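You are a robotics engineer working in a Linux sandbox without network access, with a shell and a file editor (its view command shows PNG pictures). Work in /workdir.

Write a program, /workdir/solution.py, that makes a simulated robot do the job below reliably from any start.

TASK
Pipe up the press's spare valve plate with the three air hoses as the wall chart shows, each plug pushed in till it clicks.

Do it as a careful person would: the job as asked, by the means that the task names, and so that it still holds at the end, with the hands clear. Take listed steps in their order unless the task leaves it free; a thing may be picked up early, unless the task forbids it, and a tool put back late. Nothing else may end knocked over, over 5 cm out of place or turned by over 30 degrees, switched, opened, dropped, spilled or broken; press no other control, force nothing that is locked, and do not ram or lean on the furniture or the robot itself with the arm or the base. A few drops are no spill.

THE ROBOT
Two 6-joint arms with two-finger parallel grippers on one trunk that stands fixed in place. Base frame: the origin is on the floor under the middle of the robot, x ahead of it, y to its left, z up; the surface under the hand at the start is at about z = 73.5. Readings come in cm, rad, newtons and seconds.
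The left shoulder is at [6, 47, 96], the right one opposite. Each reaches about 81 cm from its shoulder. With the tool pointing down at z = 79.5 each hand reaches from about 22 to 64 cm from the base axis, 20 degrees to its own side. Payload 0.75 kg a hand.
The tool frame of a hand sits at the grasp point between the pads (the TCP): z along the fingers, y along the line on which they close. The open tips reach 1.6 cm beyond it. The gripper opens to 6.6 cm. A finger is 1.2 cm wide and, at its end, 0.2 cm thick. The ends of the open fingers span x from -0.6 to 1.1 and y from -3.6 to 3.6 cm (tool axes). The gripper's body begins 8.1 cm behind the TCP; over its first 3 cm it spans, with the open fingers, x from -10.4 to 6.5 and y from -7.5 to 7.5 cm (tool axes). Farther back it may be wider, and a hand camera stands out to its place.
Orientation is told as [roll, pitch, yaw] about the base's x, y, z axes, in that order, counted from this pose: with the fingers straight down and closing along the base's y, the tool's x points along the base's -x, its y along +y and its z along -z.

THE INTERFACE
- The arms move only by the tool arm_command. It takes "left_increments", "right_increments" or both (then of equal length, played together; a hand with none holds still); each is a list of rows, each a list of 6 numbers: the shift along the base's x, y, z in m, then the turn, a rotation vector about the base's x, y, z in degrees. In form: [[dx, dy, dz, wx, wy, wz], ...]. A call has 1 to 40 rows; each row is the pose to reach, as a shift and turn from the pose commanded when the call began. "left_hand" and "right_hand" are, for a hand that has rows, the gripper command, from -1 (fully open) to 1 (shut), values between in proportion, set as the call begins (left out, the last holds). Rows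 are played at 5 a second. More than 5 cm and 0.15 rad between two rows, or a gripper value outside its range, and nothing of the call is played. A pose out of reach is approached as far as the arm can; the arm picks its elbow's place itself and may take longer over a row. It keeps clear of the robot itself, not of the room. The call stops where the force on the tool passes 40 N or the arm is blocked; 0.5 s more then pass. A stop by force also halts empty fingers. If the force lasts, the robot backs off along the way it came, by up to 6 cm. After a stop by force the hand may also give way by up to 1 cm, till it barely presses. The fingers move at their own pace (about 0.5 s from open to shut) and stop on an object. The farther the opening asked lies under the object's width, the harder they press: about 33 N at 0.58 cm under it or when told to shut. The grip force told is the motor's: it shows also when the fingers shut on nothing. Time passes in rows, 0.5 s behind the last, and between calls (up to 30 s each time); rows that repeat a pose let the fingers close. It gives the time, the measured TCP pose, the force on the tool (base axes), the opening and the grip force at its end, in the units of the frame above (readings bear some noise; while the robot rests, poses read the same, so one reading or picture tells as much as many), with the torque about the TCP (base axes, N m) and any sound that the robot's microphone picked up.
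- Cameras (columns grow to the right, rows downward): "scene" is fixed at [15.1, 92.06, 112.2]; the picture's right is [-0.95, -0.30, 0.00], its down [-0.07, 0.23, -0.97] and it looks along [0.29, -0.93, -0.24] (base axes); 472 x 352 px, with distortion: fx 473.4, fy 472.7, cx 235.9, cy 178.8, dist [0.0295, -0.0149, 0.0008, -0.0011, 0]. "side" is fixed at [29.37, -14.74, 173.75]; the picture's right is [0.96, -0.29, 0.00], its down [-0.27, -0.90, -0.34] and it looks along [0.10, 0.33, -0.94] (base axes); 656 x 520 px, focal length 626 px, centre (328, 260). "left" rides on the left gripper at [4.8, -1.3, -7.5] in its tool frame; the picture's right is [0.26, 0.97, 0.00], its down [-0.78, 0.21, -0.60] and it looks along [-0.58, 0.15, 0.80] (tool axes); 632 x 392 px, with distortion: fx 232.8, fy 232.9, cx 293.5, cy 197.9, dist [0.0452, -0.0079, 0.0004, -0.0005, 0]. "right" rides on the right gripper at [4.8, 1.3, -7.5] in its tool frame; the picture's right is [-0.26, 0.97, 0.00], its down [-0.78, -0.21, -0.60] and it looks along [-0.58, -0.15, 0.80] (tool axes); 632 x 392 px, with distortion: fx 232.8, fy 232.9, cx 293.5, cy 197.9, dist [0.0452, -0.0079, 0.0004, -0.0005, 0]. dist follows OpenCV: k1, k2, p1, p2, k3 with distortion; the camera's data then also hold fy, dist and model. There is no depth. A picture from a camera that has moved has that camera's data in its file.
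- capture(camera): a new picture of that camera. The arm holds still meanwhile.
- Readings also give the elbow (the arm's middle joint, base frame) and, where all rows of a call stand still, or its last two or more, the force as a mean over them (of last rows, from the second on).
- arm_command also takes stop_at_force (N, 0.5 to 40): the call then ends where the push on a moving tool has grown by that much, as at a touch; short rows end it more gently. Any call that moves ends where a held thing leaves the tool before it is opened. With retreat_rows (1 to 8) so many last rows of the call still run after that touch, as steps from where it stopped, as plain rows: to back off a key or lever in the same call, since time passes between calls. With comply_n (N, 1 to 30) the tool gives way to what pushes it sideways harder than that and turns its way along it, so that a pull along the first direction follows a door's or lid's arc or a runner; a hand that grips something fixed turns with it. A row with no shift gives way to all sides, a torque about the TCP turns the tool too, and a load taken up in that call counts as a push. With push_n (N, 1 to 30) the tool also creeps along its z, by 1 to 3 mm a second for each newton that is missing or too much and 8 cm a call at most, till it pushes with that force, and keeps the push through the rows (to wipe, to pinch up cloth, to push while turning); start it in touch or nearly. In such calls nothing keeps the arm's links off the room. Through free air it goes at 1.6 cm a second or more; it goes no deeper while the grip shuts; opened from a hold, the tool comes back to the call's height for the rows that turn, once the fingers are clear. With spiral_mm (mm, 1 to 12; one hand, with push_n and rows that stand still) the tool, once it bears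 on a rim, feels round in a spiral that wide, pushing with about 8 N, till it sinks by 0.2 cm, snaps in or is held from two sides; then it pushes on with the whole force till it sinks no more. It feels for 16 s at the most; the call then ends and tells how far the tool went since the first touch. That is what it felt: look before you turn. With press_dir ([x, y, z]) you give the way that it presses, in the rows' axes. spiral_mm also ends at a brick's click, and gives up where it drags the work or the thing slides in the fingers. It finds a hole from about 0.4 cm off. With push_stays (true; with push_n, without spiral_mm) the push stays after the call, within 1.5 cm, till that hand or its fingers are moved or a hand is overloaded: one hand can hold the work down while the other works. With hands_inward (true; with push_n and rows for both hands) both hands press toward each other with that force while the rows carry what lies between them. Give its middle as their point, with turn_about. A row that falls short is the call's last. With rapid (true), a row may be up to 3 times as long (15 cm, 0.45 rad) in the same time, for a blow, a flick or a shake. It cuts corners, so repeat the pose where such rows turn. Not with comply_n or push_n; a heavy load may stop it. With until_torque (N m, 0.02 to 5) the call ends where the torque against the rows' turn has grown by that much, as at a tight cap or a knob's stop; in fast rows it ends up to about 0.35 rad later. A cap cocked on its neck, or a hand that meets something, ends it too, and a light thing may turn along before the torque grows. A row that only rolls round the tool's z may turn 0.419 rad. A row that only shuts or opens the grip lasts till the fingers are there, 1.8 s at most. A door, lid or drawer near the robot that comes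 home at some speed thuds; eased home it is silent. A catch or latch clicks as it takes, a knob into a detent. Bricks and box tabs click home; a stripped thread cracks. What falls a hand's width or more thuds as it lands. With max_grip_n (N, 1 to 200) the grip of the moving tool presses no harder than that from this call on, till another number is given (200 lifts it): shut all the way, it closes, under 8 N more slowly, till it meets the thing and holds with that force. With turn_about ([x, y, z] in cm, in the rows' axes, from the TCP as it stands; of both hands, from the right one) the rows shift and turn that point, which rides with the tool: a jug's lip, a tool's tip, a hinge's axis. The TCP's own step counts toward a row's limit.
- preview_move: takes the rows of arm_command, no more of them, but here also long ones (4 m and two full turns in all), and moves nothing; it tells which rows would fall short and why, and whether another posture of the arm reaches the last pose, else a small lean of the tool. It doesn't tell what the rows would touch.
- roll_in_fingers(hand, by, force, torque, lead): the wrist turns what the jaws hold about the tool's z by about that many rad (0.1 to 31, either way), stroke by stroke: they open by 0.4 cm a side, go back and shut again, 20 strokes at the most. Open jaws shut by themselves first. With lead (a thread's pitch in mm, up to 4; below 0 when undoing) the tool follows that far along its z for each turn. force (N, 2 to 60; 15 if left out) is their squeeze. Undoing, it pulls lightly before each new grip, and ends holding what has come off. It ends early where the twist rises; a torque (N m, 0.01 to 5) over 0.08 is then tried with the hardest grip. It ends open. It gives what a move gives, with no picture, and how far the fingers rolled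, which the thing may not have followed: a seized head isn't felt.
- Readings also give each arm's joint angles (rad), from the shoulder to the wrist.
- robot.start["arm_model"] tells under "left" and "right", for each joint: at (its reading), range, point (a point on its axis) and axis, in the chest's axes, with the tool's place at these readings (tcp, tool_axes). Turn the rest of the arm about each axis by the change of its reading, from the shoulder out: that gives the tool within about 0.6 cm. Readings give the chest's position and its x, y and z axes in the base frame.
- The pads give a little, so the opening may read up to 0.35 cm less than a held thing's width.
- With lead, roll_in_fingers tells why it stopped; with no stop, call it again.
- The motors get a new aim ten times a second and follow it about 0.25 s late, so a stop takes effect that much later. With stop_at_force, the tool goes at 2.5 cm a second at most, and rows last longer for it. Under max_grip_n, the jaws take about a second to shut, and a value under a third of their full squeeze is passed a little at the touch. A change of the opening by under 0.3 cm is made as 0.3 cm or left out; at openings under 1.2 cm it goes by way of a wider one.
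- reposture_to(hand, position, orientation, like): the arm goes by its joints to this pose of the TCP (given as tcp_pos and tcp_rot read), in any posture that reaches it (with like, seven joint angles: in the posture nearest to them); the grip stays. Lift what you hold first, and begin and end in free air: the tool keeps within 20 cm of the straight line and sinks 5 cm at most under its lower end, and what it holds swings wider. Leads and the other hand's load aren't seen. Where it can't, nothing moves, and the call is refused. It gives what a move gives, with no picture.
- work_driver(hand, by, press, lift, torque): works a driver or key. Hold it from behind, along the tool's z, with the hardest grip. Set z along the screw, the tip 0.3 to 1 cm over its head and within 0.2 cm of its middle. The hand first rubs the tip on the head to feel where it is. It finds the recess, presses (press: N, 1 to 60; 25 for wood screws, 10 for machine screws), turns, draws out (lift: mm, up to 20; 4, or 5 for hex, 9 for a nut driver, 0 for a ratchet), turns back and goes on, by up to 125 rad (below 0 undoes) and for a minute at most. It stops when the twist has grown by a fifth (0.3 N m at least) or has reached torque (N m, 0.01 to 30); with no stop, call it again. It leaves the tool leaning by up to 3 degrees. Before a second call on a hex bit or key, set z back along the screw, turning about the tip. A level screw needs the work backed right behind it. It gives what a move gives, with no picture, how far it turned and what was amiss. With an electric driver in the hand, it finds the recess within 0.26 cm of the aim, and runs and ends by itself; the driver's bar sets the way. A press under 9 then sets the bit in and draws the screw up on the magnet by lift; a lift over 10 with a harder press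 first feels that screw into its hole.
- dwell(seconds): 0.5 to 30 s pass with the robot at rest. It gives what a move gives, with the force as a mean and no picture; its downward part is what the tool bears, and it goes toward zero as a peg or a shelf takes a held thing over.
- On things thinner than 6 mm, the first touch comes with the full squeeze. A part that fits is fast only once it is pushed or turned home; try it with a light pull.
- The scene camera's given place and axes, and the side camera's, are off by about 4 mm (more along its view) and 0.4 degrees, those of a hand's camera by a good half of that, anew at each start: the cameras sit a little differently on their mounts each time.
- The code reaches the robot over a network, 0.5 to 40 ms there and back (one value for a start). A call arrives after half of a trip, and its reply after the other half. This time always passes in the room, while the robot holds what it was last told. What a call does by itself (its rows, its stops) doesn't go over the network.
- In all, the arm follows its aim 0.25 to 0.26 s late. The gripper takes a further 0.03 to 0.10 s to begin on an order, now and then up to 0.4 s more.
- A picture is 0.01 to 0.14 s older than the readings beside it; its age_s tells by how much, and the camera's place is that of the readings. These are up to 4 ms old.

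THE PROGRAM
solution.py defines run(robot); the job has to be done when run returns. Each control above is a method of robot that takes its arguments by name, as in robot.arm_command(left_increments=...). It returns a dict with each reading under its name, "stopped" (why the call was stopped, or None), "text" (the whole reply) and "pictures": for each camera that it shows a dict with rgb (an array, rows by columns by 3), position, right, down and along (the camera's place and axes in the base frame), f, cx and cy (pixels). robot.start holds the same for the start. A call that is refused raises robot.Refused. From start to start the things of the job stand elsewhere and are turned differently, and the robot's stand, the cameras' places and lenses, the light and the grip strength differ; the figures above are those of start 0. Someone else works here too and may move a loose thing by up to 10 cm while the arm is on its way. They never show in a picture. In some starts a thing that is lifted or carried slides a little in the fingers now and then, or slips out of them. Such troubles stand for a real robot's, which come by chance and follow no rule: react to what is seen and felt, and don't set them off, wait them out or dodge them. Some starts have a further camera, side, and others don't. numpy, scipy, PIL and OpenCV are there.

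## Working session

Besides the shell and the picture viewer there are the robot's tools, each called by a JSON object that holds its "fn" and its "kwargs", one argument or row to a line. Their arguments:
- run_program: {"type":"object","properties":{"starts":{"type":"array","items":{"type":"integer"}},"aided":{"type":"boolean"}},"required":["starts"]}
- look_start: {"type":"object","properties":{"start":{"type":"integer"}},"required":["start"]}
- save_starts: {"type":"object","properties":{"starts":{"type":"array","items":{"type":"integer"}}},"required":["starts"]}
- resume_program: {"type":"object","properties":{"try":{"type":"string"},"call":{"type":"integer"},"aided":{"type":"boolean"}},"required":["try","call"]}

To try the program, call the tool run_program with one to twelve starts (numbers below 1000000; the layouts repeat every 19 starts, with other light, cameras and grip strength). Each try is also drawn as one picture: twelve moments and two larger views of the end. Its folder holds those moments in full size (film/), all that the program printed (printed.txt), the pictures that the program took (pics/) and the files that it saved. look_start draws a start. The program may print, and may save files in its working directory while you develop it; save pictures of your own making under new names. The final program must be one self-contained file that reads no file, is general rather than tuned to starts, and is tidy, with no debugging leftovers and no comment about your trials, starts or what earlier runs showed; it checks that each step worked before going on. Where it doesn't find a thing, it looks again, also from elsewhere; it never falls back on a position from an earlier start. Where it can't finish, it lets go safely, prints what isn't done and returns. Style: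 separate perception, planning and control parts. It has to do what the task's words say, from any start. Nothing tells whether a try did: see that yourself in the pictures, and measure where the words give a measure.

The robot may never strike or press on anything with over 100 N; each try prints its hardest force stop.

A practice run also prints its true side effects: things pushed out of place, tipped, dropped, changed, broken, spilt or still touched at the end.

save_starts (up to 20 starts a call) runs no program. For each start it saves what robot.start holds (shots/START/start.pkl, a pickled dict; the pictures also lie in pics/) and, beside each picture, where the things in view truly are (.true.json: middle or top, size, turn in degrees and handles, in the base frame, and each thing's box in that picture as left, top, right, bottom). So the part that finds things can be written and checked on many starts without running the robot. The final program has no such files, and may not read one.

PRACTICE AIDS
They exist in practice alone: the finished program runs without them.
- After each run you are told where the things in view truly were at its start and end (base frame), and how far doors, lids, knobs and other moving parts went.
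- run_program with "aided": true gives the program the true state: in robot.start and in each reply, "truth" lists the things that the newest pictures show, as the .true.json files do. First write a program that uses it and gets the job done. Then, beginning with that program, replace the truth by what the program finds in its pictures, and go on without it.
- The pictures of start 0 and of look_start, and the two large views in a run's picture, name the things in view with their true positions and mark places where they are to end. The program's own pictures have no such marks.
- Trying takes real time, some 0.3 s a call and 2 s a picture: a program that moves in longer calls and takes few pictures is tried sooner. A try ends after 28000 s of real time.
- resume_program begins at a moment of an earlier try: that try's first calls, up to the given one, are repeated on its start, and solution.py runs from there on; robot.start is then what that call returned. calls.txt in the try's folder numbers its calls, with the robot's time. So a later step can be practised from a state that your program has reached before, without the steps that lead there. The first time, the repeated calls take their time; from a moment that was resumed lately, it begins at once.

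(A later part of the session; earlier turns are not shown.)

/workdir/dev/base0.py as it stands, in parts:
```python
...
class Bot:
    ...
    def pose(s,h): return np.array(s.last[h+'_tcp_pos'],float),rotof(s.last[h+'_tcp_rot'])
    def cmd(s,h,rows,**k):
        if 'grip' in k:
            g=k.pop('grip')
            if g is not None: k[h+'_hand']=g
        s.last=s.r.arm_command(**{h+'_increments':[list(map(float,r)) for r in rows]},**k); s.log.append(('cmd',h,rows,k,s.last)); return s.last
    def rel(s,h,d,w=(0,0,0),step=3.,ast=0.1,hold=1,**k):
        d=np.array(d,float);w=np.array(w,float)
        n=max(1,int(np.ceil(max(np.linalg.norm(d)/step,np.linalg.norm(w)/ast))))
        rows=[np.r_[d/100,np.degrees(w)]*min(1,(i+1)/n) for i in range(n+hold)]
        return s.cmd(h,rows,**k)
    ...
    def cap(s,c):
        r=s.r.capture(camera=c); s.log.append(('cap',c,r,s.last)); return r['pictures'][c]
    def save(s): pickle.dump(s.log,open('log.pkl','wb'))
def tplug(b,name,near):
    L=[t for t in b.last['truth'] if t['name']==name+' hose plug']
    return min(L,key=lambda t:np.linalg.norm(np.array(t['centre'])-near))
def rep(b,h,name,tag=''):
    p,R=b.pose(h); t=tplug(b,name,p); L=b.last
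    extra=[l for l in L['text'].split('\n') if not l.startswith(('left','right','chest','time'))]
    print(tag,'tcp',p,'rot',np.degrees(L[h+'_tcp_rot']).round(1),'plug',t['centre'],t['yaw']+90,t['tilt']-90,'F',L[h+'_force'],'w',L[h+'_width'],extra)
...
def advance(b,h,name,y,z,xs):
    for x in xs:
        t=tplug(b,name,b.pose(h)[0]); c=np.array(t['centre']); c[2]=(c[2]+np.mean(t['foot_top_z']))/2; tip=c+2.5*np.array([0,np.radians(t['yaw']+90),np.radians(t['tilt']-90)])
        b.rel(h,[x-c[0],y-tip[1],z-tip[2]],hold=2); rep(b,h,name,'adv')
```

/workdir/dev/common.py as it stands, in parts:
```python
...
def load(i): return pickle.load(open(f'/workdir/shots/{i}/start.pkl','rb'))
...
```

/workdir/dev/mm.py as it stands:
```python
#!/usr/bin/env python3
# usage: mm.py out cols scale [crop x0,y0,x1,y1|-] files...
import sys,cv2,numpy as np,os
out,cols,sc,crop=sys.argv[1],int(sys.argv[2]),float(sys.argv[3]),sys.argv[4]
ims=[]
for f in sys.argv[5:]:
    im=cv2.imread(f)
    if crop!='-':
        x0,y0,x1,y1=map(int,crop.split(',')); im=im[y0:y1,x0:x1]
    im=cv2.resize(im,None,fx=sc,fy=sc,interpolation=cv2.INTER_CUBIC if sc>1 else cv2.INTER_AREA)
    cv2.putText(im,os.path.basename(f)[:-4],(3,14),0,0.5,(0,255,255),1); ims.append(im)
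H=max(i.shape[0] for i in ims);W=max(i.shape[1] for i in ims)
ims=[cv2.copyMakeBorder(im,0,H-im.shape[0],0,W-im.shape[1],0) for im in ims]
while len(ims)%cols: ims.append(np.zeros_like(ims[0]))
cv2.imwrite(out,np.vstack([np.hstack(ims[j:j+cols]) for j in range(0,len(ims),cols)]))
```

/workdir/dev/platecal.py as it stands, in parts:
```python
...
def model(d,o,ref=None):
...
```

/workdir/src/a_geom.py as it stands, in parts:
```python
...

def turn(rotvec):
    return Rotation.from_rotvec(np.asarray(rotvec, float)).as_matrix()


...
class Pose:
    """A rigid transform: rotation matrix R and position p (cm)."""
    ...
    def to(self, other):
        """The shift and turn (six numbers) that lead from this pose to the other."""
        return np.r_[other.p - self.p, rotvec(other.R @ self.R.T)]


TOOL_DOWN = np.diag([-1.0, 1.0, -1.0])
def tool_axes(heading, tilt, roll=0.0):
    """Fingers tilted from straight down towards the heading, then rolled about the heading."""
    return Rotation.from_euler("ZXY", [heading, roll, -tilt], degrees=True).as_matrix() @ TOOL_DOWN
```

View /workdir/start0/pics/000_side.png

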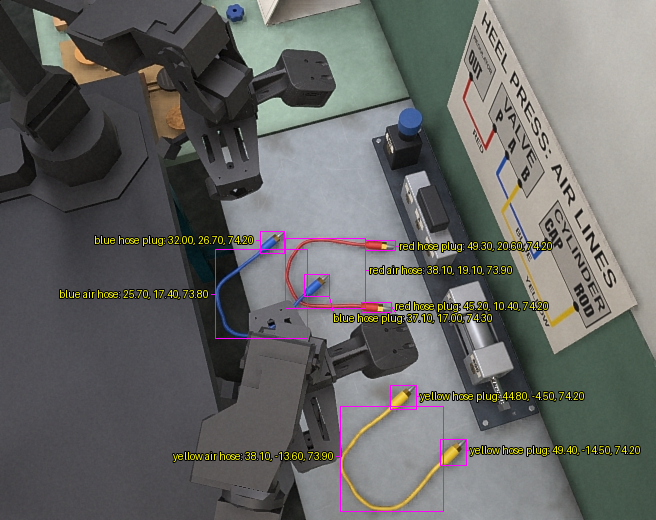

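View /workdir/start0/pics/000_scene.png

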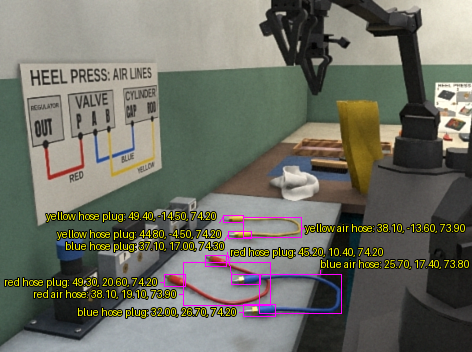

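```bash
cd /workdir; cat dev/platecal.py; echo -----; cat dev/t7.py; echo ----; cat dev/fingercal.py; echo; cat dev/common.py; cat runs/003_start0/calls.txt | cut -c1-170 | head -60
```

```text
exec(open('/workdir/src/a_geom.py').read()); exec(open('/workdir/src/b_image.py').read())
from common import pic,load
np.set_printoptions(precision=2,suppress=True,linewidth=170)
D0=dict(pz=4.2,yO=22,yP=12,yA=7,yB=2,yC=-8,yR=-18,lw=1.72,l0=1.41,l1=2.98,lx=-0.02,hx=.96,hxx=-0.02,hole=.35,
  px0=-1.4,px1=8.5,py0=-27,py1=27,th=0.63, vy0=-.65,vy1=14.65,vd=3.6,vt=7.7,rw=2.4,rd=4.6,rt=7.7,cw=2.2,cd=5.6,ct=7.7,rr=0.2,ty=3.5,tx0=0.6,tx1=3.0,tt=10.4)
def boxes(d):
    g=type('o',(),d)
    return [((g.px0,g.py0,0),(g.px1,g.py1,g.th),55,0.08),((0,g.yO-g.rw,g.th),(g.rd,g.yO+g.rw,g.rt),30,g.rr),((0,g.vy0,g.th),(g.vd,g.vy1,g.vt),140,g.rr),
      ((0,g.yC-g.cw,g.th),(g.cd,g.yC+g.cw,g.ct),140,g.rr),((0,g.yR-g.cw,g.th),(g.cd,g.yR+g.cw,g.ct),140,g.rr),((g.tx0,g.yA-g.ty,g.vt),(g.tx1,g.yA+g.ty,g.tt),40,g.rr),
      ((0.3,g.yR,1.2),(g.cd-.3,g.yC,7.2),-1,0),((0.6,g.yO-1.8,g.rt),(4.2,g.yO+1.8,13),-1,0),((1.5,g.yR-7,3),(4,g.yR,5.5),-1,0)]
def cast(B,o,pts):
    d=unit(pts-o); d=np.where(np.abs(d)<1e-9,1e-9,d)
    lo=np.array([b[0] for b in B],float); hi=np.array([b[1] for b in B],float)
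    a=(lo[None]-o)/d[:,None]; b=(hi[None]-o)/d[:,None]
    n=np.minimum(a,b).max(2); f=np.maximum(a,b).min(2)
    t=np.where((n<f)&(n>0),n,np.inf)
    tt=np.where(d[:,2]<0,-o[2]/d[:,2],np.inf); tw=np.where(d[:,0]>0,(8.6-o[0])/d[:,0],np.inf)
    t=np.c_[t,tt,tw]; return t.argmin(1)
def model(d,o,ref=None):
    g=type('o',(),d); parts=[];own=[];tag=[]
    for y,k in zip([g.yO,g.yP,g.yA,g.yB,g.yC,g.yR],[1,2,2,2,3,4]):
        c=np.array([g.hxx,y,g.pz]); n0=len(parts)
        v=[c+g.hx*np.array([0,np.sin(a),np.cos(a)]) for a in np.radians(np.arange(0,361,60))]
        for a,b in zip(v,v[1:]): parts.append(Edges.line(a,b,3,unit((a+b)/2-c),BRASS,1,.4)); tag.append('hex')
        a=np.radians(np.arange(0,360,45)); r=np.c_[0*a,np.sin(a),np.cos(a)]
        parts.append(Edges.at(c+g.hole*r,np.cross(X,r),r,LIGHT,-1,.4)); tag.append('hole')
        for s in (-1,1):
            parts.append(Edges.line([g.lx,y+s*g.lw,g.pz+g.l0],[g.lx,y+s*g.lw,g.pz+g.l1],4,s*Y,LIGHT,1,.4)); tag.append('lab')
        for z,s in((g.l0,-1),(g.l1,1)): parts.append(Edges.line([g.lx,y-g.lw,g.pz+z],[g.lx,y+g.lw,g.pz+z],7,s*Z,LIGHT,1,.4)); tag.append('lab')
        own+=[-k]*(len(parts)-n0)
    B=boxes(d); B0=boxes(ref or d)
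    for k,(lo,hi,lum,r) in enumerate(B):
        if lum<0: continue
        lo,hi=np.array(lo,float),np.array(hi,float); l0,h0=np.array(B0[k][0],float),np.array(B0[k][1],float)
        for ax in range(3):
            i,j=[a for a in range(3) if a!=ax]
            for si in(-1,1):
                for sj in(-1,1):
                    fi=(o[i]>h0[i]) if si>0 else (o[i]<l0[i]); fj=(o[j]>h0[j]) if sj>0 else (o[j]<l0[j])
                    if fi==fj: continue
                    a=lo.copy(); a[i]=(hi if si>0 else lo)[i]-si*r; a[j]=(hi if sj>0 else lo)[j]-sj*r; b=a.copy(); b[ax]=hi[ax]
                    n=unit(np.cross(np.eye(3)[ax],a-o)); n*=np.sign(n[i]*si+n[j]*sj)
                    parts.append(Edges.line(a+r*n,b+r*n,max(1,int((h0[ax]-l0[ax])/.6)),n,LIGHT,1,.7)); own.append(k); tag.append(f'box{k}_{ax}{si:+d}{sj:+d}')
    own=np.concatenate([[k]*len(p.point) for k,p in zip(own,parts)]); tag=np.concatenate([[k]*len(p.point) for k,p in zip(tag,parts)])
    E=Edges.join(parts)
    if ref is not None: return E
    lum=np.array([b[2] for b in B]+[170,95]); face=np.array([False]*len(own)); face[:6*(18+8+22)]=True
    eps=(np.linalg.norm(E.point-o,axis=1)*0.004+0.1)[:,None]
    a=cast(B,o,E.point-eps*E.outward); b=cast(B,o,E.point+eps*E.outward)
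    ok=np.where(face,(a==-own)&(o[0]<-1),(a==own)&(lum[b]>0)&(np.abs(lum[a]-lum[b])>=24)&~((lum[a]==140)&(lum[b]==170)))
    E.sign=np.where(face,E.sign,np.sign(lum[a]-lum[b]))
    return E,ok,tag
def fit(P,cam,d,mask=None,sig=(1,1,1,.06,.06,.06),reaches=(8,5,3,2,2),coarse=0,x0=None):
    x=np.zeros(8) if x0 is None else x0.copy()
    def C(x): return cam.moved(x[:3],x[3:6])
    if coarse:
        E,ok,tag=model(d,cam.p); uv,n=E.in_picture(P,cam.inv()); ok&=P.inside(uv); E=E[ok];uv=uv[ok];n=n[ok]
        ch=[cv2.GaussianBlur(c,(0,0),1.5) for c in P.channels]
        G=np.stack([np.stack([cv2.Sobel(c,cv2.CV_32F,1,0)/8,cv2.Sobel(c,cv2.CV_32F,0,1)/8],-1) for c in ch]); G=G/(np.linalg.norm(G,axis=-1,keepdims=True)+3)
        if mask is not None: G[:,mask]=0
        best=(-1e9,)
        for rz in np.radians([-3,-1.5,0,1.5,3]) if coarse>3 else [0]:
          st=2/P.focal[0]
          for rx in np.arange(-coarse/57.3,coarse/57.3,st):
            for ry in np.arange(-coarse/57.3,coarse/57.3,st):
                w=cam.R@[rx,ry,rz]; q=P.project(cam.moved(0,w).inv()(E.point)); u=np.clip(np.rint(q).astype(int),0,[P.width-1,P.height-1])
                s=np.sum(np.maximum(0,-(G[E.channel,u[:,1],u[:,0]]*n).sum(1)*E.sign)**2/E.sigma)
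                if s>best[0]: best=(s,w)
        x[3:6]=best[1]
    for reach in reaches:
        c=C(x); E,ok,tag=model(d,c.p); uv,n=E.in_picture(P,c.inv()); ok&=P.inside(uv)
        size=P.focal[0]/np.linalg.norm(E.point-c.p,axis=1)
        ok&=~((tag=='hole')&(size<9))
        if mask is not None: ok&=~P.lookup(mask,uv)
        off,f=find_edges(P.channels,E,uv,n,reach); tot=ok.sum(); ok&=f
        e=E[ok]; tgt=(uv+off[:,None]*n)[ok]; nn=n[ok]
        def res(x): return (((P.project(C(x).inv()(e.point))-tgt)*nn).sum(1)+x[6+e.channel]*e.sign)/e.sigma
        x,cov=robust_fit(res,x,np.zeros(8),np.r_[sig,.3,.3],scale=max(1.5,reach/1.5))
    r=res(x)*e.sigma
    return dict(x=x,cam=C(x),cov=cov,ok=ok,tgt=tgt,nn=nn,r=r,tag=tag[ok],e=e,tot=tot,P=P,cam0=cam,o=c.p,sig=sig)
def draw(F,s=2):
    P=F['P']; im=cv2.resize(P.rgb[:,:,::-1].astype(np.uint8),None,fx=s,fy=s,interpolation=cv2.INTER_CUBIC)
    uv=P.project(F['cam'].inv()(F['e'].point))
    for u,r in zip(uv,F['r']): cv2.circle(im,tuple(np.rint((u+.5)*s-.5).astype(int).tolist()),1,(0,255,0) if abs(r)<.8 else (0,0,255),-1)
    return im
def lmask(w):
    m=np.zeros((392,632),np.uint8); t=(6.6-w)/(6.6-1.34)
    L=np.array([[215,125],[215,146],[62,392],[0,392],[0,138]])*(1-t)+t*np.array([[279,140],[279,160],[200,392],[0,392],[0,150]])
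    R=np.array([[366,163],[355,182],[398,392],[632,392],[632,250]])*(1-t)+t*np.array([[312,152],[301,170],[308,392],[632,392],[632,290]])
    cv2.fillPoly(m,[L.astype(np.int32),R.astype(np.int32)],1); return m>0
def hosemask(P):
    r,g,b=cv2.split(P.rgb); return cv2.dilate((((r>g*1.9)&(r>60))|((b>r*2)&(b>90))).astype(np.uint8),np.ones((7,7)))>0
if __name__=='__main__':
    W=Pose(p=[55.7,13.8,73.5]).inv(); ims=[]
    for k,w in [('005',6.6),('008',6.6),('012',6.6),('015',6.6),('018',6.6),('023',6.6),('026',6.6),('030',4.3),('045',1.34)]:
        P=Picture(pic(f'/workdir/runs/003_start0/pics/{k}_left.png')); F=fit(P,W@P.pose,D0,lmask(w)|hosemask(P),coarse=5)
        print(k,F['x'][:3],np.degrees(F['x'][3:6]),F['x'][6:],F['tot'],len(F['r']),np.mean(np.abs(F['r'])<.8).round(2),np.median(np.abs(F['r'])).round(2)); ims.append(draw(F,1))
    cv2.imwrite('/workdir/v/a.png',np.vstack([np.hstack(ims[j:j+3]) for j in (0,3,6)]))
-----
from fingercal import *
import t4
FA,FC,FB,FD=np.array([[-.16,0,1.54],[.83,.04,1.65],[-1.8,.46,-3],[1.33,1.32,-1]])
def mnt(h): 
    s=1 if h=='left' else -1
    m=mount(h); m.p=np.array([4.76,-1.27*s,-7.47]); return m
def fedges(w):
    parts=[]
    for s in(-1,1):
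        f=lambda p:np.array([p[0],s*(w/2+p[1]),p[2]])
        parts+=[Edges.line(f(FA),f(FB),14,-s*Y-.3*X,LIGHT,-1,.5),Edges.line(f(FA),f(FC),5,Z-s*Y,LIGHT,-1,.5),Edges.line(f(FC),f(FD),12,X+Z,LIGHT,-1,.5)]
    return Edges.join(parts)
def fitmount(P,h,w):
    x=np.zeros(6);E=fedges(w); M=lambda x:mnt(h).moved(x[:3],x[3:])
    for reach in(12,8,4,2):
        uv,n=E.in_picture(P,M(x).inv()); o,f=find_edges(P.channels,E,uv,n,reach,12); f&=P.inside(uv); t=(uv+o[:,None]*n)[f]
        x,_=robust_fit(lambda x:((P.project(M(x).inv()(E.point[f]))-t)*n[f]).sum(1)/.5,x,np.zeros(6),[.2,.2,.25,.004,.004,.004],scale=reach)
    return M(x)
def fmask(P,M,w):
    m=np.zeros((P.height,P.width),np.uint8)
    for s in(-1,1):
        for poly in ([FC,FA,FA+1.9*(FB-FA),[1,6,-6.5],FC+2.4*(FD-FC)],[[1.85,.6,-3.5],[1.85,8,-3.5],[1,8,-7],FA+1.9*(FB-FA)]):
            q=np.array(poly,float); q[:,1]=s*(w/2+q[:,1]); q=np.concatenate([np.linspace(a,b,8) for a,b in zip(q,np.roll(q,-1,0))])
            cv2.fillPoly(m,[np.rint(P.project(M.inv()(q))).astype(np.int32)],1)
    return cv2.dilate(m,np.ones((7,7)))>0
def hosemask2(P):
    r,g,b=cv2.split(P.rgb); return cv2.dilate((((r>g*1.9)&(r>50))|((b>r*2)&(b>70))).astype(np.uint8),np.ones((7,7)))>0
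if __name__=='__main__':
    r=Picture(load(0)['pictures']['left']).rays([[293,201]])[0]; M=mnt('left'); d=M.R@r; print(M.p+d*(4/d[2]))
    DS=dataset(); MM={}; out=[]; ims=[]
    for i,h,P,L,p in DS:
        if (i,h) not in MM: s=load(i); MM[i,h]=fitmount(Picture(s['pictures'][h]),h,s[h+'_width'])
        M=MM[i,h]; m=fmask(P,M,L[h+'_width'])|hosemask2(P)
        tool=P.pose@mnt(h).inv(); cam=Pose(p=p).inv()@tool@M
        F=fit(P,cam,D0,m,coarse=7); F['mask']=m; F['key']=(i,h); F['L']=L; F['tool']=Pose(p=p).inv()@tool; F['M']=M; out.append(F)
        if len(out)%14==3: im=draw(F,1); im[m,0]=120; ims.append(im[::2,::2])
    cv2.imwrite('../v/a.png',np.vstack([np.hstack(ims[:4]),np.hstack(ims[4:])]))
    pickle.dump(out,open('/tmp/fits.pkl','wb'))
    print(np.array([np.sum(np.abs(F['r'])<.8)/F['tot'] for F in out]))
----
from platecal import *
import pickle,glob
from scipy.optimize import least_squares
def mount(h):
    s=1 if h=='left' else -1
    R=np.array([[.26*s,.97,0],[-.78,.21*s,-.6],[-.58,.15*s,.8]]).T; u,_,v=np.linalg.svd(R); return Pose(u@v,[4.8,-1.3*s,-7.5])
def tcp(L,h): return Pose(Rotation.from_euler('xyz',L[h+'_tcp_rot']).as_matrix()@TOOL_DOWN,L[h+'_tcp_pos'])
def dataset():
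    out=[]
    for i in (1,4,7,14):
        p,log=pickle.load(open(f'/workdir/runs/005_start{i}/log.pkl','rb'))
        for e in log:
            if e[0]=='cap': out.append((i,e[1],Picture(e[2]['pictures'][e[1]]),e[3],p))
    return out
if __name__=='__main__':
    DS=dataset()
    for h in('left','right'):
        M=[tcp(L,h).inv()@P.pose for i,hh,P,L,p in DS if hh==h]
        print(h,np.mean([m.p for m in M],0).round(3),np.std([m.p for m in M],0),np.degrees(np.mean([mount(h).to(m)[3:] for m in M],0)))
    P=Picture(pic('/workdir/runs/003_start0/pics/018_left.png')); M=mount('left')
    def pr(p,s): return P.project(M.inv()(np.array([p[0],s*(3.3+p[1]),p[2]])))
    def dl(a,b,s,uv):
        a,b=pr(a,s),pr(b,s); t=unit(b-a); return (np.array(uv)-a)@[-t[1],t[0]]
    def res(x):
        A=[x[0],0,x[1]];C=[x[2],x[3],x[4]];B=[x[5],x[6],-3];D=[x[7],x[8],-1]
        return np.r_[pr(A,-1)-[212.7,142],pr(C,-1)-[212.3,127.3],pr(A,1)-[358,184],pr(C,1)-[367.7,166],dl(A,B,-1,[129.7,279.7]),dl(A,B,1,[378,289.3]),dl(C,D,-1,[129.7,131.7]),dl(C,D,1,[481.3,225.3]),.1*x[6]]
    r=least_squares(res,[-.6,1.6,.6,0,1.6,-1,0,1,1]); print(r.x,r.fun)

import pickle,cv2,json,numpy as np
np.set_printoptions(precision=2,suppress=True,linewidth=170)
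def load(i): return pickle.load(open(f'/workdir/shots/{i}/start.pkl','rb'))
def KD(p):
    K=np.array([[p['f'],0,p['cx']],[0,p.get('fy',p['f']),p['cy']],[0,0,1.]])
    d=p.get('dist'); d=np.zeros(5) if d is None else np.array(d,float)
    return K,d
def Rm(p):
    R=np.array([p['right'],p['down'],p['along']],float).T
    u,s,v=np.linalg.svd(R); return u@v
def proj(p,X):
    K,d=KD(p); Xc=(np.atleast_2d(X)-np.array(p['position']))@Rm(p)
    return cv2.projectPoints(Xc,np.zeros(3),np.zeros(3),K,d)[0].reshape(-1,2)
def rays(p,uv):
    K,d=KD(p); n=cv2.undistortPoints(np.array(uv,float).reshape(-1,1,2),K,d).reshape(-1,2)
    r=np.c_[n,np.ones(len(n))]@Rm(p).T; return r/np.linalg.norm(r,axis=1)[:,None]
def onz(p,uv,z):
    r=rays(p,uv); o=np.array(p['position']); return o+r*((z-o[2])/r[:,2])[:,None]
def topview(p,z,x0=15,x1=75,y0=-35,y1=50,s=8):
    xs=np.arange(x1,x0,-1/s); ys=np.arange(y1,y0,-1/s)
    X,Y=np.meshgrid(xs,ys,indexing='ij')
    uv=proj(p,np.c_[X.ravel(),Y.ravel(),np.full(X.size,z)]).reshape(*X.shape,2).astype(np.float32)
    return cv2.remap(p['rgb'][:,:,::-1].copy(),uv[...,0],uv[...,1],cv2.INTER_CUBIC)
def pic(path):
    p=json.load(open(path.replace('.png','.json'))); p['rgb']=cv2.imread(path)[:,:,::-1].copy(); return p
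1 2.4 s arm_command
2 4.9 s arm_command
3 5.8 s arm_command
4 5.9 s capture
5 7.7 s arm_command
6 8.6 s arm_command
7 8.7 s capture
8 10.0 s arm_command
9 10.9 s arm_command
10 10.9 s capture
11 12.5 s arm_command
12 13.4 s arm_command
13 13.4 s capture
14 14.6 s arm_command
15 15.5 s arm_command
16 15.5 s capture
17 15.6 s capture
18 15.6 s capture
19 16.9 s arm_command
20 17.8 s arm_command
21 17.8 s capture
22 19.2 s arm_command
23 20.1 s arm_command
24 20.1 s capture
25 21.9 s arm_command
26 22.8 s arm_command
27 22.8 s capture
28 24.1 s arm_command
29 25.1 s arm_command
30 25.1 s capture
31 25.1 s capture
32 26.1 s arm_command
33 26.1 s capture
34 26.1 s capture
35 27.9 s arm_command
36 27.9 s capture
37 29.1 s arm_command
38 29.1 s capture
39 30.6 s arm_command
40 31.6 s arm_command
41 31.6 s capture
42 31.6 s capture
43 31.7 s capture
```

```bash
cd /workdir; cat > dev/mk.sh <<'E'
#!/bin/bash
# usage: mk.sh  (reads run() from stdin)
cat /workdir/dev/base0.py - > /workdir/solution.py
E
chmod +x dev/mk.sh
dev/mk.sh <<'E'
def run(robot):
    b=Bot(robot); h='left'
    b.rel(h,[0,0,0])
    import io,contextlib
    with contextlib.redirect_stdout(io.StringIO()):
        advance(b,h,'red',26.0,77.95,[50.5,51.2,51.8,52.3,52.7])
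    advance(b,h,'red',26.0,77.95,[53.0]); b.cap('left')
    b.cmd(h,[[0]*6]*3,push_n=20,spiral_mm=4,press_dir=[1,0,0]); rep(b,h,'red','spiral'); b.cap('left')
    b.cmd(h,[[0]*6]*10,push_n=28,comply_n=2,press_dir=[1,0,0]); rep(b,h,'red','push'); b.cap('left')
    for i in range(5):
        b.rel(h,[-0.5,0,-.05]); rep(b,h,'red','pull')
    b.cap('left')
    b.save()
E
```

```text
(no output)
```

{"fn": "resume_program", "kwargs": {
  "try": "003_start0",
  "call": 40,
  "aided": true
}}

```text
start 0: the program ran to its end; ended at 51 s after 18 calls; force stops 1, the hardest at 40 N; side effects: wa red hose a is still touched; picture: runs/007_start0/film.png
truly, at the start (base frame, cm): red air hose middle [38.1, 19.1, 73.9]; red hose plug middle [49.3, 20.6, 74.2], turned -112.0 degrees; red hose plug middle [45.2, 10.4, 74.2], turned -112.0 degrees; blue air hose middle [25.7, 17.4, 73.8]; blue hose plug middle [32.0, 26.7, 74.2], turned -64.0 degrees; blue hose plug middle [37.1, 17.0, 74.3], turned -62.0 degrees; yellow air hose middle [38.1, -13.6, 73.9]; yellow hose plug middle [44.8, -4.5, 74.2], turned -65.0 degrees; yellow hose plug middle [49.4, -14.5, 74.2], turned -65.0 degrees
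truly, at the end (base frame, cm): red air hose middle [39.5, 21.4, 74.3]; red hose plug middle [51.3, 26.3, 76.4], turned -88.0 degrees; red hose plug middle [45.4, 10.1, 74.2], turned -125.0 degrees; blue air hose middle [26.8, 17.8, 73.9]; blue hose plug middle [32.0, 26.7, 74.2], turned -64.0 degrees; blue hose plug middle [38.1, 19.6, 74.3], turned -54.0 degrees; yellow air hose middle [38.1, -13.6, 73.9]; yellow hose plug middle [44.8, -4.5, 74.2], turned -65.0 degrees; yellow hose plug middle [49.4, -14.5, 74.2], turned -65.0 degrees; white flannel cloth middle [40.6, -50.0, 75.7], its own corners [[40.2, -50.7, 73.6], [48.8, -59.7, 73.6], [40.6, -56.0, 79.6], [38.1, -36.5, 73.6]], 30% lying open; cork filler middle [23.5, 54.8, 75.1], turned 0.0 degrees; chestnut lift middle [30.1, 63.5, 75.2], turned 0.0 degrees
adv tcp [52.24 25.9  78.94] rot [ -1.1 -36.3   0.8] plug [53.0, 25.9, 77.9] 1.0 2 F [-6.9, 3.2, 3.3] w 1.34 []
spiral tcp [53.28 25.92 78.74] rot [ -0.8 -34.1   0.8] plug [53.9, 26.0, 77.8] 2.0 6 F [-4.9, 0.4, 4.9] w 1.34 ['the left tool went since the first touch: [0.65, 0.0, -0.13]', 'stopped in row 3 (left hand): it sank and bears again, or is held from two sides; the commanded pose is now the measured one']
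push tcp [53.8  25.91 78.56] rot [ -0.1 -31.8   0.6] plug [53.9, 26.0, 77.8] 2.0 6 F [-4.0, 0.5, 6.6] w 1.34 ['stops so far: 1, the hardest at 40 N', 'stopped in row 10 (left hand): the force on the tool passed its limit at 40 N (the readings are from after the stop); the commanded pose is now the measured one']
pull tcp [53.75 25.93 78.59] rot [ -0.2 -32.3   0.4] plug [53.9, 26.0, 77.8] 2.0 6 F [14.7, -6.0, -2.0] w 1.34 ['stops so far: 1, the hardest at 40 N']
pull tcp [52.83 26.06 78.11] rot [  0.1 -31.7   0.1] plug [53.0, 26.1, 77.3] 2.0 8 F [4.6, -2.4, -3.8] w 1.32 ['stops so far: 1, the hardest at 40 N']
pull tcp [52.2  26.28 77.64] rot [  0.5 -31.1   0.3] plug [52.3, 26.3, 76.8] 2.0 8 F [6.4, -2.7, -4.3] w 1.32 ['stops so far: 1, the hardest at 40 N']
pull tcp [51.6  26.31 77.27] rot [  0.9 -30.8   0.1] plug [51.7, 26.3, 76.5] 2.0 7 F [7.9, -3.8, -5.4] w 1.32 ['stops so far: 1, the hardest at 40 N']
pull tcp [51.14 26.27 77.2 ] rot [  0.9 -30.9   0.1] plug [51.3, 26.3, 76.4] 2.0 7 F [6.2, -3.8, -5.9] w 1.32 ['stops so far: 1, the hardest at 40 N']
```

```bash
cd /workdir; dev/mk.sh <<'E'
def run(robot):
    b=Bot(robot); h='left'
    b.rel(h,[0,0,0])
    import io,contextlib
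    with contextlib.redirect_stdout(io.StringIO()):
        advance(b,h,'red',26.0,77.95,[50.5,51.2,51.8,52.3,52.7])
    advance(b,h,'red',26.0,77.95,[53.0,53.3,53.6])
    for i in range(12):
        t=tplug(b,'red',b.pose(h)[0])
        b.rel(h,[0.25,0.08+0.03*(t['yaw']+90),0.17+0.04*(t['tilt']-90)]); rep(b,h,'red','push')
        if b.last['stopped'] or 'click' in b.last['text']: break
    print(t)
    b.cap('left')
    b.save()
E
```

```text
(no output)
```

{"fn": "resume_program", "kwargs": {
  "try": "003_start0",
  "call": 40,
  "aided": true
}}

```text
start 0: the program ran to its end; ended at 53 s after 22 calls; force stops 0; side effects: wa red hose a is still touched; picture: runs/008_start0/film.png
truly, at the start (base frame, cm): red air hose middle [38.1, 19.1, 73.9]; red hose plug middle [49.3, 20.6, 74.2], turned -112.0 degrees; red hose plug middle [45.2, 10.4, 74.2], turned -112.0 degrees; blue air hose middle [25.7, 17.4, 73.8]; blue hose plug middle [32.0, 26.7, 74.2], turned -64.0 degrees; blue hose plug middle [37.1, 17.0, 74.3], turned -62.0 degrees; yellow air hose middle [38.1, -13.6, 73.9]; yellow hose plug middle [44.8, -4.5, 74.2], turned -65.0 degrees; yellow hose plug middle [49.4, -14.5, 74.2], turned -65.0 degrees
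truly, at the end (base frame, cm): red air hose middle [41.3, 21.3, 75.4]; red hose plug middle [54.6, 26.0, 78.0], turned -90.0 degrees; red hose plug middle [45.2, 10.0, 74.2], turned -123.0 degrees; blue air hose middle [27.2, 17.9, 73.9]; blue hose plug middle [32.0, 26.7, 74.2], turned -64.0 degrees; blue hose plug middle [38.5, 20.2, 74.3], turned -52.0 degrees; yellow air hose middle [38.1, -13.6, 73.9]; yellow hose plug middle [44.8, -4.5, 74.2], turned -65.0 degrees; yellow hose plug middle [49.4, -14.5, 74.2], turned -65.0 degrees; white flannel cloth middle [40.6, -50.0, 75.7], its own corners [[40.2, -50.7, 73.6], [48.8, -59.7, 73.6], [40.6, -56.0, 79.6], [38.1, -36.5, 73.6]], 30% lying open; cork filler middle [23.5, 54.8, 75.1], turned 0.0 degrees; chestnut lift middle [30.1, 63.5, 75.2], turned 0.0 degrees
adv tcp [52.24 25.9  78.94] rot [ -1.1 -36.3   0.8] plug [53.0, 25.9, 77.9] 1.0 2 F [-6.9, 3.2, 3.3] w 1.34 []
adv tcp [52.43 26.08 78.97] rot [ -1.1 -36.3   0.8] plug [53.2, 26.1, 77.9] 1.0 2 F [-6.3, 2.9, 3.2] w 1.34 []
adv tcp [52.74 25.94 78.97] rot [ -1.4 -36.2   1.2] plug [53.5, 26.0, 77.9] 1.0 2 F [-11.9, 6.0, 6.4] w 1.34 []
push tcp [52.86 25.96 78.98] rot [ -1.2 -36.    0.7] plug [53.6, 26.0, 77.9] 1.0 1 F [-11.6, 3.9, 4.8] w 1.34 []
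push tcp [52.94 25.96 79.01] rot [ -1.2 -35.7   0.7] plug [53.7, 26.0, 77.9] 1.0 1 F [-14.3, 4.1, 4.0] w 1.34 []
push tcp [53.18 25.98 79.02] rot [ -1.1 -35.5   0.4] plug [53.9, 26.0, 78.0] 0.0 1 F [-10.7, 3.4, 0.9] w 1.34 []
push tcp [53.31 25.98 79.04] rot [ -1.  -35.2   0.4] plug [54.0, 26.0, 78.0] 0.0 1 F [-15.7, 3.9, 1.1] w 1.34 []
push tcp [53.33 25.99 79.06] rot [ -0.8 -34.9   0.2] plug [54.0, 26.0, 78.0] 0.0 0 F [-16.4, 4.3, 0.4] w 1.34 []
push tcp [53.37 25.96 79.07] rot [ -0.8 -34.7   0.1] plug [54.1, 26.0, 78.0] 0.0 0 F [-20.1, 3.9, 0.7] w 1.34 []
push tcp [53.44 26.   79.08] rot [ -0.7 -34.4   0. ] plug [54.1, 26.0, 78.0] 0.0 0 F [-22.6, 4.7, 0.3] w 1.34 []
push tcp [53.49 26.   79.09] rot [ -0.5 -34.1  -0.1] plug [54.2, 26.0, 78.0] 0.0 0 F [-24.5, 5.7, 1.0] w 1.34 []
push tcp [53.75 25.99 79.11] rot [ -0.2 -34.   -0.6] plug [54.4, 26.0, 78.0] 0.0 -1 F [-17.2, 0.7, -4.3] w 1.34 ['heard: snap']
push tcp [53.92 25.98 79.1 ] rot [ -0.4 -33.8  -0.5] plug [54.6, 26.0, 78.0] 0.0 -1 F [-24.2, 3.4, -1.8] w 1.34 []
push tcp [53.93 25.98 79.1 ] rot [ -0.3 -33.5  -0.5] plug [54.6, 26.0, 78.0] 0.0 -1 F [-31.5, 4.9, 0.4] w 1.34 []
push tcp [53.94 25.98 79.1 ] rot [ -0.2 -33.3  -0.5] plug [54.6, 26.0, 78.0] 0.0 -1 F [-35.8, 7.0, 2.8] w 1.34 []
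{'name': 'red hose plug', 'centre': [54.6, 26.0, 78.0], 'size': [1.5, 1.5, 5.0], 'yaw': -90.0, 'tilt': 89, 'foot_top_z': [77.2, 78.9]}
```

```bash
cd /workdir; ls runs/003_start0/pics | grep png | tr '\n' ' '; ls runs/007_start0/pics runs/008_start0/pics| grep png | tr '\n' ' '; python dev/mm.py v/a.png 2 1 - runs/003_start0/pics/026_left.png runs/003_start0/pics/030_left.png runs/003_start0/pics/045_left.png $(ls runs/008_start0/pics/*left.png | tail -1); python -c "
import pickle
L=pickle.load(open('runs/008_start0/log.pkl','rb'))
for e in L:
    if e[0]=='cmd' and 'snap' in e[-1]['text']: print({k:v for k,v in e[-1].items() if k not in('truth','text')}); print(e[-1]['text'])
"
```

```text
000_left.png 000_right.png 000_scene.png 000_side.png 005_left.png 008_left.png 012_left.png 015_left.png 018_left.png 019_side.png 020_scene.png 023_left.png 026_left.png 030_left.png 033_left.png 034_scene.png 036_left.png 037_scene.png 039_left.png 041_left.png 045_left.png 046_side.png 047_scene.png 056_left.png 059_left.png 061_left.png 068_left.png 073_left.png {'stopped': None, 'time_s': 49.9, 'left_tcp_pos': [53.75, 25.99, 79.11], 'left_tcp_rot': [-0.004, -0.593, -0.011], 'left_force': [-17.2, 0.7, -4.3], 'left_ft_torque': [0.2, 0.36, 0.0], 'left_width': 1.34, 'left_grip_force': 32.7, 'left_joint angles': [0.518, 0.59, 0.0, 1.801, -0.916, 0.346, 1.318], 'left_elbow': [24.81, 36.31, 117.6], 'right_tcp_pos': [31.88, -25.06, 100.41], 'right_tcp_rot': [0.005, -0.342, 0.003], 'right_force': [0.9, 0.7, -0.1], 'right_ft_torque': [0.06, 0.06, -0.04], 'right_width': 6.6, 'right_grip_force': 0.1, 'right_joint angles': [0.848, -0.197, 0.0, 2.016, -0.279, 1.105, 0.942], 'right_elbow': [6.01, -47.0, 126.59], "left joints allow a turn about the tool's z of": [4.363, -1.745], 'chest position':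 [0.01, -0.0, 96.01], 'chest axes': [[1.0, 0.0, 0.0], [0.0, 1.0, 0.0], [0.0, 0.0, 1.0]], 'heard': 'snap', 'pictures': {}}
time_s: 49.9
left_tcp_pos: [53.75, 25.99, 79.11]
left_tcp_rot: [-0.004, -0.593, -0.011]
left_force: [-17.2, 0.7, -4.3]
left_ft_torque: [0.2, 0.36, 0.0]
left_width: 1.34
left_grip_force: 32.7
left_joint angles: [0.518, 0.59, 0.0, 1.801, -0.916, 0.346, 1.318]
left_elbow: [24.81, 36.31, 117.6]
right_tcp_pos: [31.88, -25.06, 100.41]
right_tcp_rot: [0.005, -0.342, 0.003]
right_force: [0.9, 0.7, -0.1]
right_ft_torque: [0.06, 0.06, -0.04]
right_width: 6.6
right_grip_force: 0.1
right_joint angles: [0.848, -0.197, 0.0, 2.016, -0.279, 1.105, 0.942]
right_elbow: [6.01, -47.0, 126.59]
left joints allow a turn about the tool's z of: [4.363, -1.745]
chest position: [0.01, -0.0, 96.01]
chest axes: [[1.0, 0.0, 0.0], [0.0, 1.0, 0.0], [0.0, 0.0, 1.0]]
heard: snap
```

View /workdir/v/a.png

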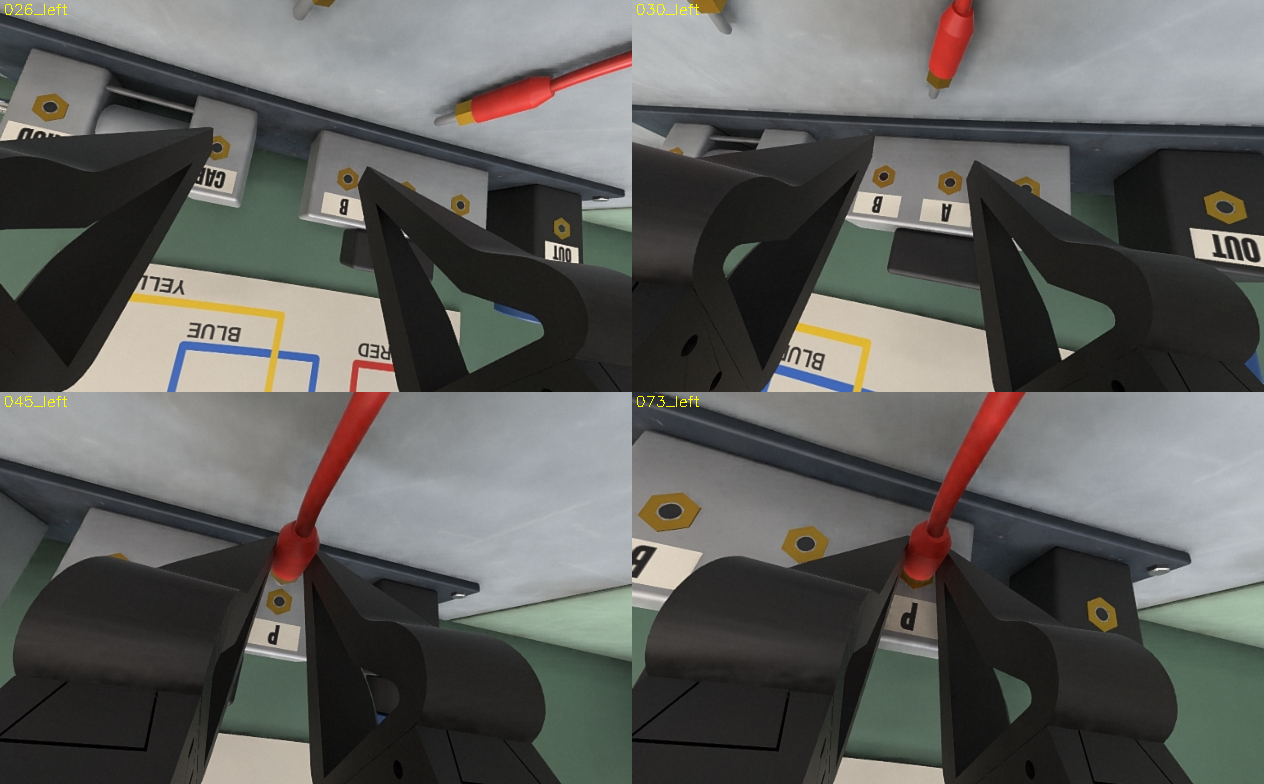

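```bash
cd /workdir/dev; python -c "
from common import *
s=load(0)
for h in ('left','right'):
    for k,v in s['arm_model'][h].items(): print(h,k,v)
print([k for k in s])
print(load(5)['arm_model']['left'], load(5)['chest position'], load(5)['chest axes'])
for i in range(19):
    s=load(i); print(i,s['left_tcp_pos'],s['right_tcp_pos'],s['chest position'],s['chest axes'][0],list(s['pictures']))
"
```

```text
left at [0.85731, 0.00279, 0.0, 1.32418, -0.00017, 1.82369, 0.85591]
left range [[-3.05433, 3.05433], [-1.81514, 1.22173], [0.0, 0.0], [0.03491, 3.10669], [-3.05433, 3.05433], [-1.8326, 2.19911], [-3.05433, 3.05433]]
left point [[6.0, 47.0, -4.8], [6.0, 47.0, 0.0], [6.0, 47.0, 0.0], [9.95, 42.43, 29.98], [22.66, 27.76, 34.81], [29.01, 20.42, 37.23], [28.95, 20.5, 26.75]]
left axis [[0.0, 0.0, -1.0], [0.756, 0.6545, 0.0], [0.0, 0.0, 0.0], [0.756, 0.6545, 0.0], [-0.6352, 0.7337, -0.2414], [0.756, 0.6546, 0.0002], [0.0058, -0.0069, 1.0]]
left slides [False, False, False, False, False, False, False]
left tcp [28.9, 20.56, 17.25]
left tool_axes [[-1.0, 0.0005, 0.005], [0.0006, 1.0, 0.0069], [-0.005, 0.0069, -1.0]]
right at [1.07722, 0.47106, 0.0, 0.85067, 0.00175, 1.83068, 1.07442]
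right range [[-3.05433, 3.05433], [-1.81514, 1.22173], [0.0, 0.0], [0.03491, 3.10669], [-3.05433, 3.05433], [-1.8326, 2.19911], [-3.05433, 3.05433]]
right point [[6.0, -47.0, -4.81], [6.0, -47.0, 0.0], [6.0, -47.0, 0.0], [14.97, -30.34, 24.03], [24.15, -13.27, 28.96], [28.74, -4.73, 31.42], [28.67, -4.83, 20.95]]
right axis [[0.0, 0.0, 1.0], [-0.8806, 0.4738, 0.0], [0.0, 0.0, 0.0], [-0.8806, 0.4738, 0.0], [0.4592, 0.8535, 0.2465], [-0.8808, 0.4734, 0.0017], [-0.0067, -0.0088, -0.9999]]
right slides [False, False, False, False, False, False, False]
right tcp [28.62, -4.91, 11.45]
right tool_axes [[-1.0, -0.0023, 0.0059], [-0.0024, 1.0, -0.0088], [-0.0059, -0.0088, -0.9999]]
['stopped', 'text', 'time_s', 'left_tcp_pos', 'left_tcp_rot', 'left_force', 'left_ft_torque', 'left_width', 'left_grip_force', 'left_joint angles', 'left_elbow', 'right_tcp_pos', 'right_tcp_rot', 'right_force', 'right_ft_torque', 'right_width', 'right_grip_force', 'right_joint angles', 'right_elbow', 'chest position', 'chest axes', 'pictures', 'arm_model']
{'at': [0.6922, 0.06597, 0.0, 1.44897, -0.00052, 1.63869, 0.69028], 'range': [[-3.05433, 3.05433], [-1.81514, 1.22173], [0.0, 0.0], [0.03491, 3.10669], [-3.05433, 3.05433], [-1.8326, 2.19911], [-3.05433, 3.05433]], 'point': [[6.0, 47.0, -4.8], [6.0, 47.0, 0.0], [6.0, 47.0, 0.0], [12.1, 41.95, 29.54], [27.47, 29.2, 30.66], [35.16, 22.83, 31.22], [35.07, 22.91, 20.74]], 'axis': [[0.0, 0.0, -1.0], [0.6382, 0.7699, 0.0], [0.0, 0.0, 0.0], [0.6382, 0.7699, 0.0], [-0.7687, 0.6372, -0.0558], [0.6382, 0.7699, 0.0005], [0.0089, -0.0081, 0.9999]], 'slides': [False, False, False, False, False, False, False], 'tcp': [34.99, 22.99, 11.24], 'tool_axes': [[-1.0, 0.001, 0.0081], [0.001, 1.0, 0.0081], [-0.0081, 0.0081, -0.9999]]} [0.0, -0.01, 96.0] [[1.0, 0.0, 0.0], [0.0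, 1.0, 0.0], [0.0, 0.0, 1.0]]
0 [28.89, 20.57, 113.27] [28.64, -4.89, 107.46] [0.01, -0.0, 96.01] [1.0, 0.0004, 0.0] ['scene', 'right', 'left', 'side']
1 [41.68, 33.52, 103.53] [34.72, -6.88, 100.33] [0.01, -0.0, 96.01] [1.0, 0.0, 0.0] ['scene', 'right', 'left', 'side']
2 [33.92, 24.48, 108.75] [28.85, -3.13, 105.86] [0.0, -0.02, 96.0] [1.0, 0.0, 0.0] ['scene', 'right', 'left', 'side']
3 [36.39, 35.03, 109.17] [28.99, -0.82, 105.79] [-0.01, 0.01, 95.99] [1.0, 0.0, 0.0] ['scene', 'right', 'left', 'side']
4 [28.64, 20.86, 113.14] [34.3, -8.71, 103.38] [0.01, -0.02, 96.01] [1.0, 0.0004, 0.0] ['scene', 'right', 'left', 'side']
5 [34.98, 23.0, 107.24] [34.14, -9.29, 100.32] [0.0, -0.01, 96.0] [1.0, 0.0, 0.0] ['scene', 'right', 'left', 'side']
6 [35.12, 22.67, 102.62] [33.33, -11.97, 100.49] [-0.01, 0.0, 96.0] [1.0, 0.0, 0.0] ['scene', 'right', 'left', 'side']
7 [29.37, 19.85, 112.26] [34.07, -9.57, 100.34] [0.0, -0.0, 96.01] [1.0, 0.0, 0.0] ['scene', 'right', 'left', 'side']
8 [31.34, 27.7, 110.98] [35.1, -4.55, 100.3] [-0.0, 0.0, 96.01] [1.0, 0.0004, 0.0] ['scene', 'right', 'left', 'side']
9 [29.89, 19.11, 110.67] [28.62, -4.65, 106.62] [-0.01, 0.02, 95.99] [1.0, 0.0, 0.0] ['scene', 'right', 'left', 'side']
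10 [28.5, 21.15, 112.72] [34.32, -8.62, 100.31] [-0.0, -0.01, 95.99] [1.0, 0.0, 0.0] ['scene', 'right', 'left', 'side']
11 [29.59, 19.54, 112.81] [27.83, -8.14, 105.32] [-0.0, 0.0, 96.01] [1.0, 0.0, 0.0] ['scene', 'right', 'left', 'side']
12 [33.45, 25.07, 106.52] [28.74, -3.95, 105.31] [-0.01, 0.01, 96.01] [1.0, 0.0, 0.0] ['scene', 'right', 'left', 'side']
13 [33.01, 25.66, 110.27] [28.99, -0.41, 104.32] [0.01, -0.01, 95.99] [1.0, 0.0, 0.0] ['scene', 'right', 'left', 'side']
14 [33.75, 10.74, 100.38] [30.4, -18.23, 107.02] [-0.01, -0.0, 96.01] [1.0, 0.0, 0.0] ['scene', 'right', 'left', 'side']
15 [33.15, 25.51, 110.28] [34.07, -9.58, 100.38] [0.02, 0.0, 96.0] [1.0, 0.0, 0.0] ['scene', 'right', 'left', 'side']
16 [26.08, 12.79, 109.81] [34.38, -8.56, 103.12] [-0.01, -0.0, 96.0] [1.0, 0.0, 0.0] ['scene', 'right', 'left', 'side']
17 [36.68, 28.24, 104.82] [34.98, -5.4, 103.49] [0.02, -0.0, 96.0] [1.0, 0.0004, 0.0] ['scene', 'right', 'left', 'side']
18 [26.43, 11.88, 108.63] [33.16, -12.52, 100.49] [-0.01, -0.01, 95.99] [1.0, 0.0, 0.0] ['scene', 'right', 'left', 'side']
```

```bash
cd /workdir; cat >> src/a_geom.py <<'E'
class Kinematics:
    """A six-joint arm, elbow up. Joints: waist, shoulder, elbow, forearm roll, wrist bend, wrist roll."""

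    def __init__(self, model, chest):
        shoulder, elbow, wrist = (np.array(model["point"][k], float) for k in (1, 3, 5))
        self.shoulder = shoulder + chest
        self.lengths = np.linalg.norm([elbow - shoulder, wrist - elbow, model["tcp"] - wrist], axis=1)

    def frames(self, joints):
        """The pose of each joint, and last that of the tool."""
        pose, poses = Pose(p=self.shoulder), []
        offsets = 0.0, 0.0, self.lengths[0], self.lengths[1], 0.0, self.lengths[2]
        for axis, offset, angle in zip((Z, Y, Y, Z, Y, Z), offsets, joints):
            pose = pose @ Pose(turn(axis * angle), offset * Z)
            poses.append(pose)
        return poses

    def pose(self, joints):
        return self.frames(joints)[-1]

    def jacobian(self, joints):
        """Shift (cm) and turn (rad) of the tool for a radian of each joint."""
        poses = self.frames(joints)
        axes = np.array([pose.R[:, k] for pose, k in zip(poses, (2, 1, 1, 2, 1, 2))])
        return np.c_[np.cross(axes, poses[-1].p - np.array([pose.p for pose in poses])), axes].T

    def wrist(self, pose):
        """The wrist's centre as seen from the shoulder."""
        return pose.p - self.lengths[2] * pose.R[:, 2] - self.shoulder

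    def joints(self, pose):
        upper, fore, _ = self.lengths
        wrist = self.wrist(pose)
        reach = np.linalg.norm(wrist)
        elbow = np.arccos(np.clip((reach ** 2 - upper ** 2 - fore ** 2) / (2 * upper * fore), -1, 1))
        shoulder = np.arccos(wrist[2] / reach) - np.arctan2(fore * np.sin(elbow), upper + fore * np.cos(elbow))
        waist = np.arctan2(wrist[1], wrist[0])
        rest = (turn(Z * waist) @ turn(Y * (shoulder + elbow))).T @ pose.R
        return np.array([waist, shoulder, elbow, np.arctan2(rest[1, 2], rest[0, 2]),
                         np.arccos(np.clip(rest[2, 2], -1, 1)), np.arctan2(rest[2, 1], -rest[2, 0])])


E
python - <<'E'
import re
s=open('/workdir/src/a_geom.py').read()
s=s.replace('''def turn(rotvec):
    return Rotation.from_rotvec(np.asarray(rotvec, float)).as_matrix()
''','''def turn(spin):
    return cv2.Rodrigues(np.asarray(spin, float))[0]
''')
open('/workdir/src/a_geom.py','w').write(s)
E
cat > solution.py <<'E'
exec(open('/workdir/src/a_geom.py').read())
import pickle
np.set_printoptions(precision=2,suppress=True,linewidth=170)
def tcp(L,h): return Pose(Rotation.from_euler('xyz',L[h+'_tcp_rot']).as_matrix()@TOOL_DOWN,L[h+'_tcp_pos'])
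def run(robot):
    L=robot.start; log=[]; rng=np.random.default_rng(1)
    for h,s in (('left',1),('right',-1)):
        K=Kinematics(L['arm_model'][h] if 'arm_model' in L else robot.start['arm_model'][h],np.array(robot.start['chest position']))
        C=tcp(L,h); C.R=TOOL_DOWN.copy()
        def go(T,hold=1):
            nonlocal C,L
            d=C.to(T); n=int(max(1,np.ceil(max(np.linalg.norm(d[:3])/3,np.linalg.norm(d[3:])/.1))))
            rows=[list(np.r_[d[:3]/100,np.degrees(d[3:])]*min(1,(i+1)/n)) for i in range(n+hold)]
            L=robot.arm_command(**{h+'_increments':rows}); C=T
            if L['stopped']: print(L['stopped'])
        for p,ti,ro in [((32,28*s,92),20,0),((38,14*s,90),20,0),((38,0,90),25,-15*s),((34,34*s,98),0,0)]:
            T=Pose(tool_axes(0,ti,ro),p); go(T); q=K.joints(T); sg=rng.choice([-1,1],6)
            for st in [3,1,-1,-1,-1,-1,-1,-.3,-.3,1,1,1,1,1,.3,.3,0]:
                q=q+np.radians(st)*sg; go(K.pose(q),2)
                log.append((h,p,st*sg,q.copy(),K.joints(tcp(L,h)),np.r_[L[h+'_force'],np.array(L[h+'_ft_torque'])*100],K.jacobian(q)))
    pickle.dump(log,open('log.pkl','wb'))
E
python - <<'E'
import sys; sys.path.insert(0,'/workdir/dev')
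exec(open('/workdir/solution.py').read())
from common import load
s=load(0)
for h in('left','right'):
    K=Kinematics(s['arm_model'][h],np.array(s['chest position'])); q=K.joints(tcp(s,h)); print(K.lengths,q,s[h+'_joint angles'],K.pose(q).to(tcp(s,h)))
    print(K.joints(Pose(tool_axes(0,25,15),[38,0,90])),K.joints(Pose(tool_axes(0,25,-15),[38,0,90])))
E
```

```text
[30.58 30.   19.98] [-0.86  0.2   1.13  0.    1.82 -0.86] [0.857, 0.003, 0.0, 1.325, 0.0, 1.824, 0.855] [ 0. -0.  0. -0. -0.  0.]
[-1.14  1.08  0.59  0.5   1.52 -1.12] [-1.06  0.74  1.21  0.37  0.79 -1.33]
[30.59 30.   19.97] [1.08 0.67 0.65 0.   1.83 1.07] [1.077, 0.471, 0.0, 0.85, 0.002, 1.831, 1.075] [ 0. -0. -0. -0.  0.  0.]
[ 1.06  0.74  1.21 -0.37  0.79  1.33] [ 1.14  1.08  0.59 -0.5   1.52  1.12]
```

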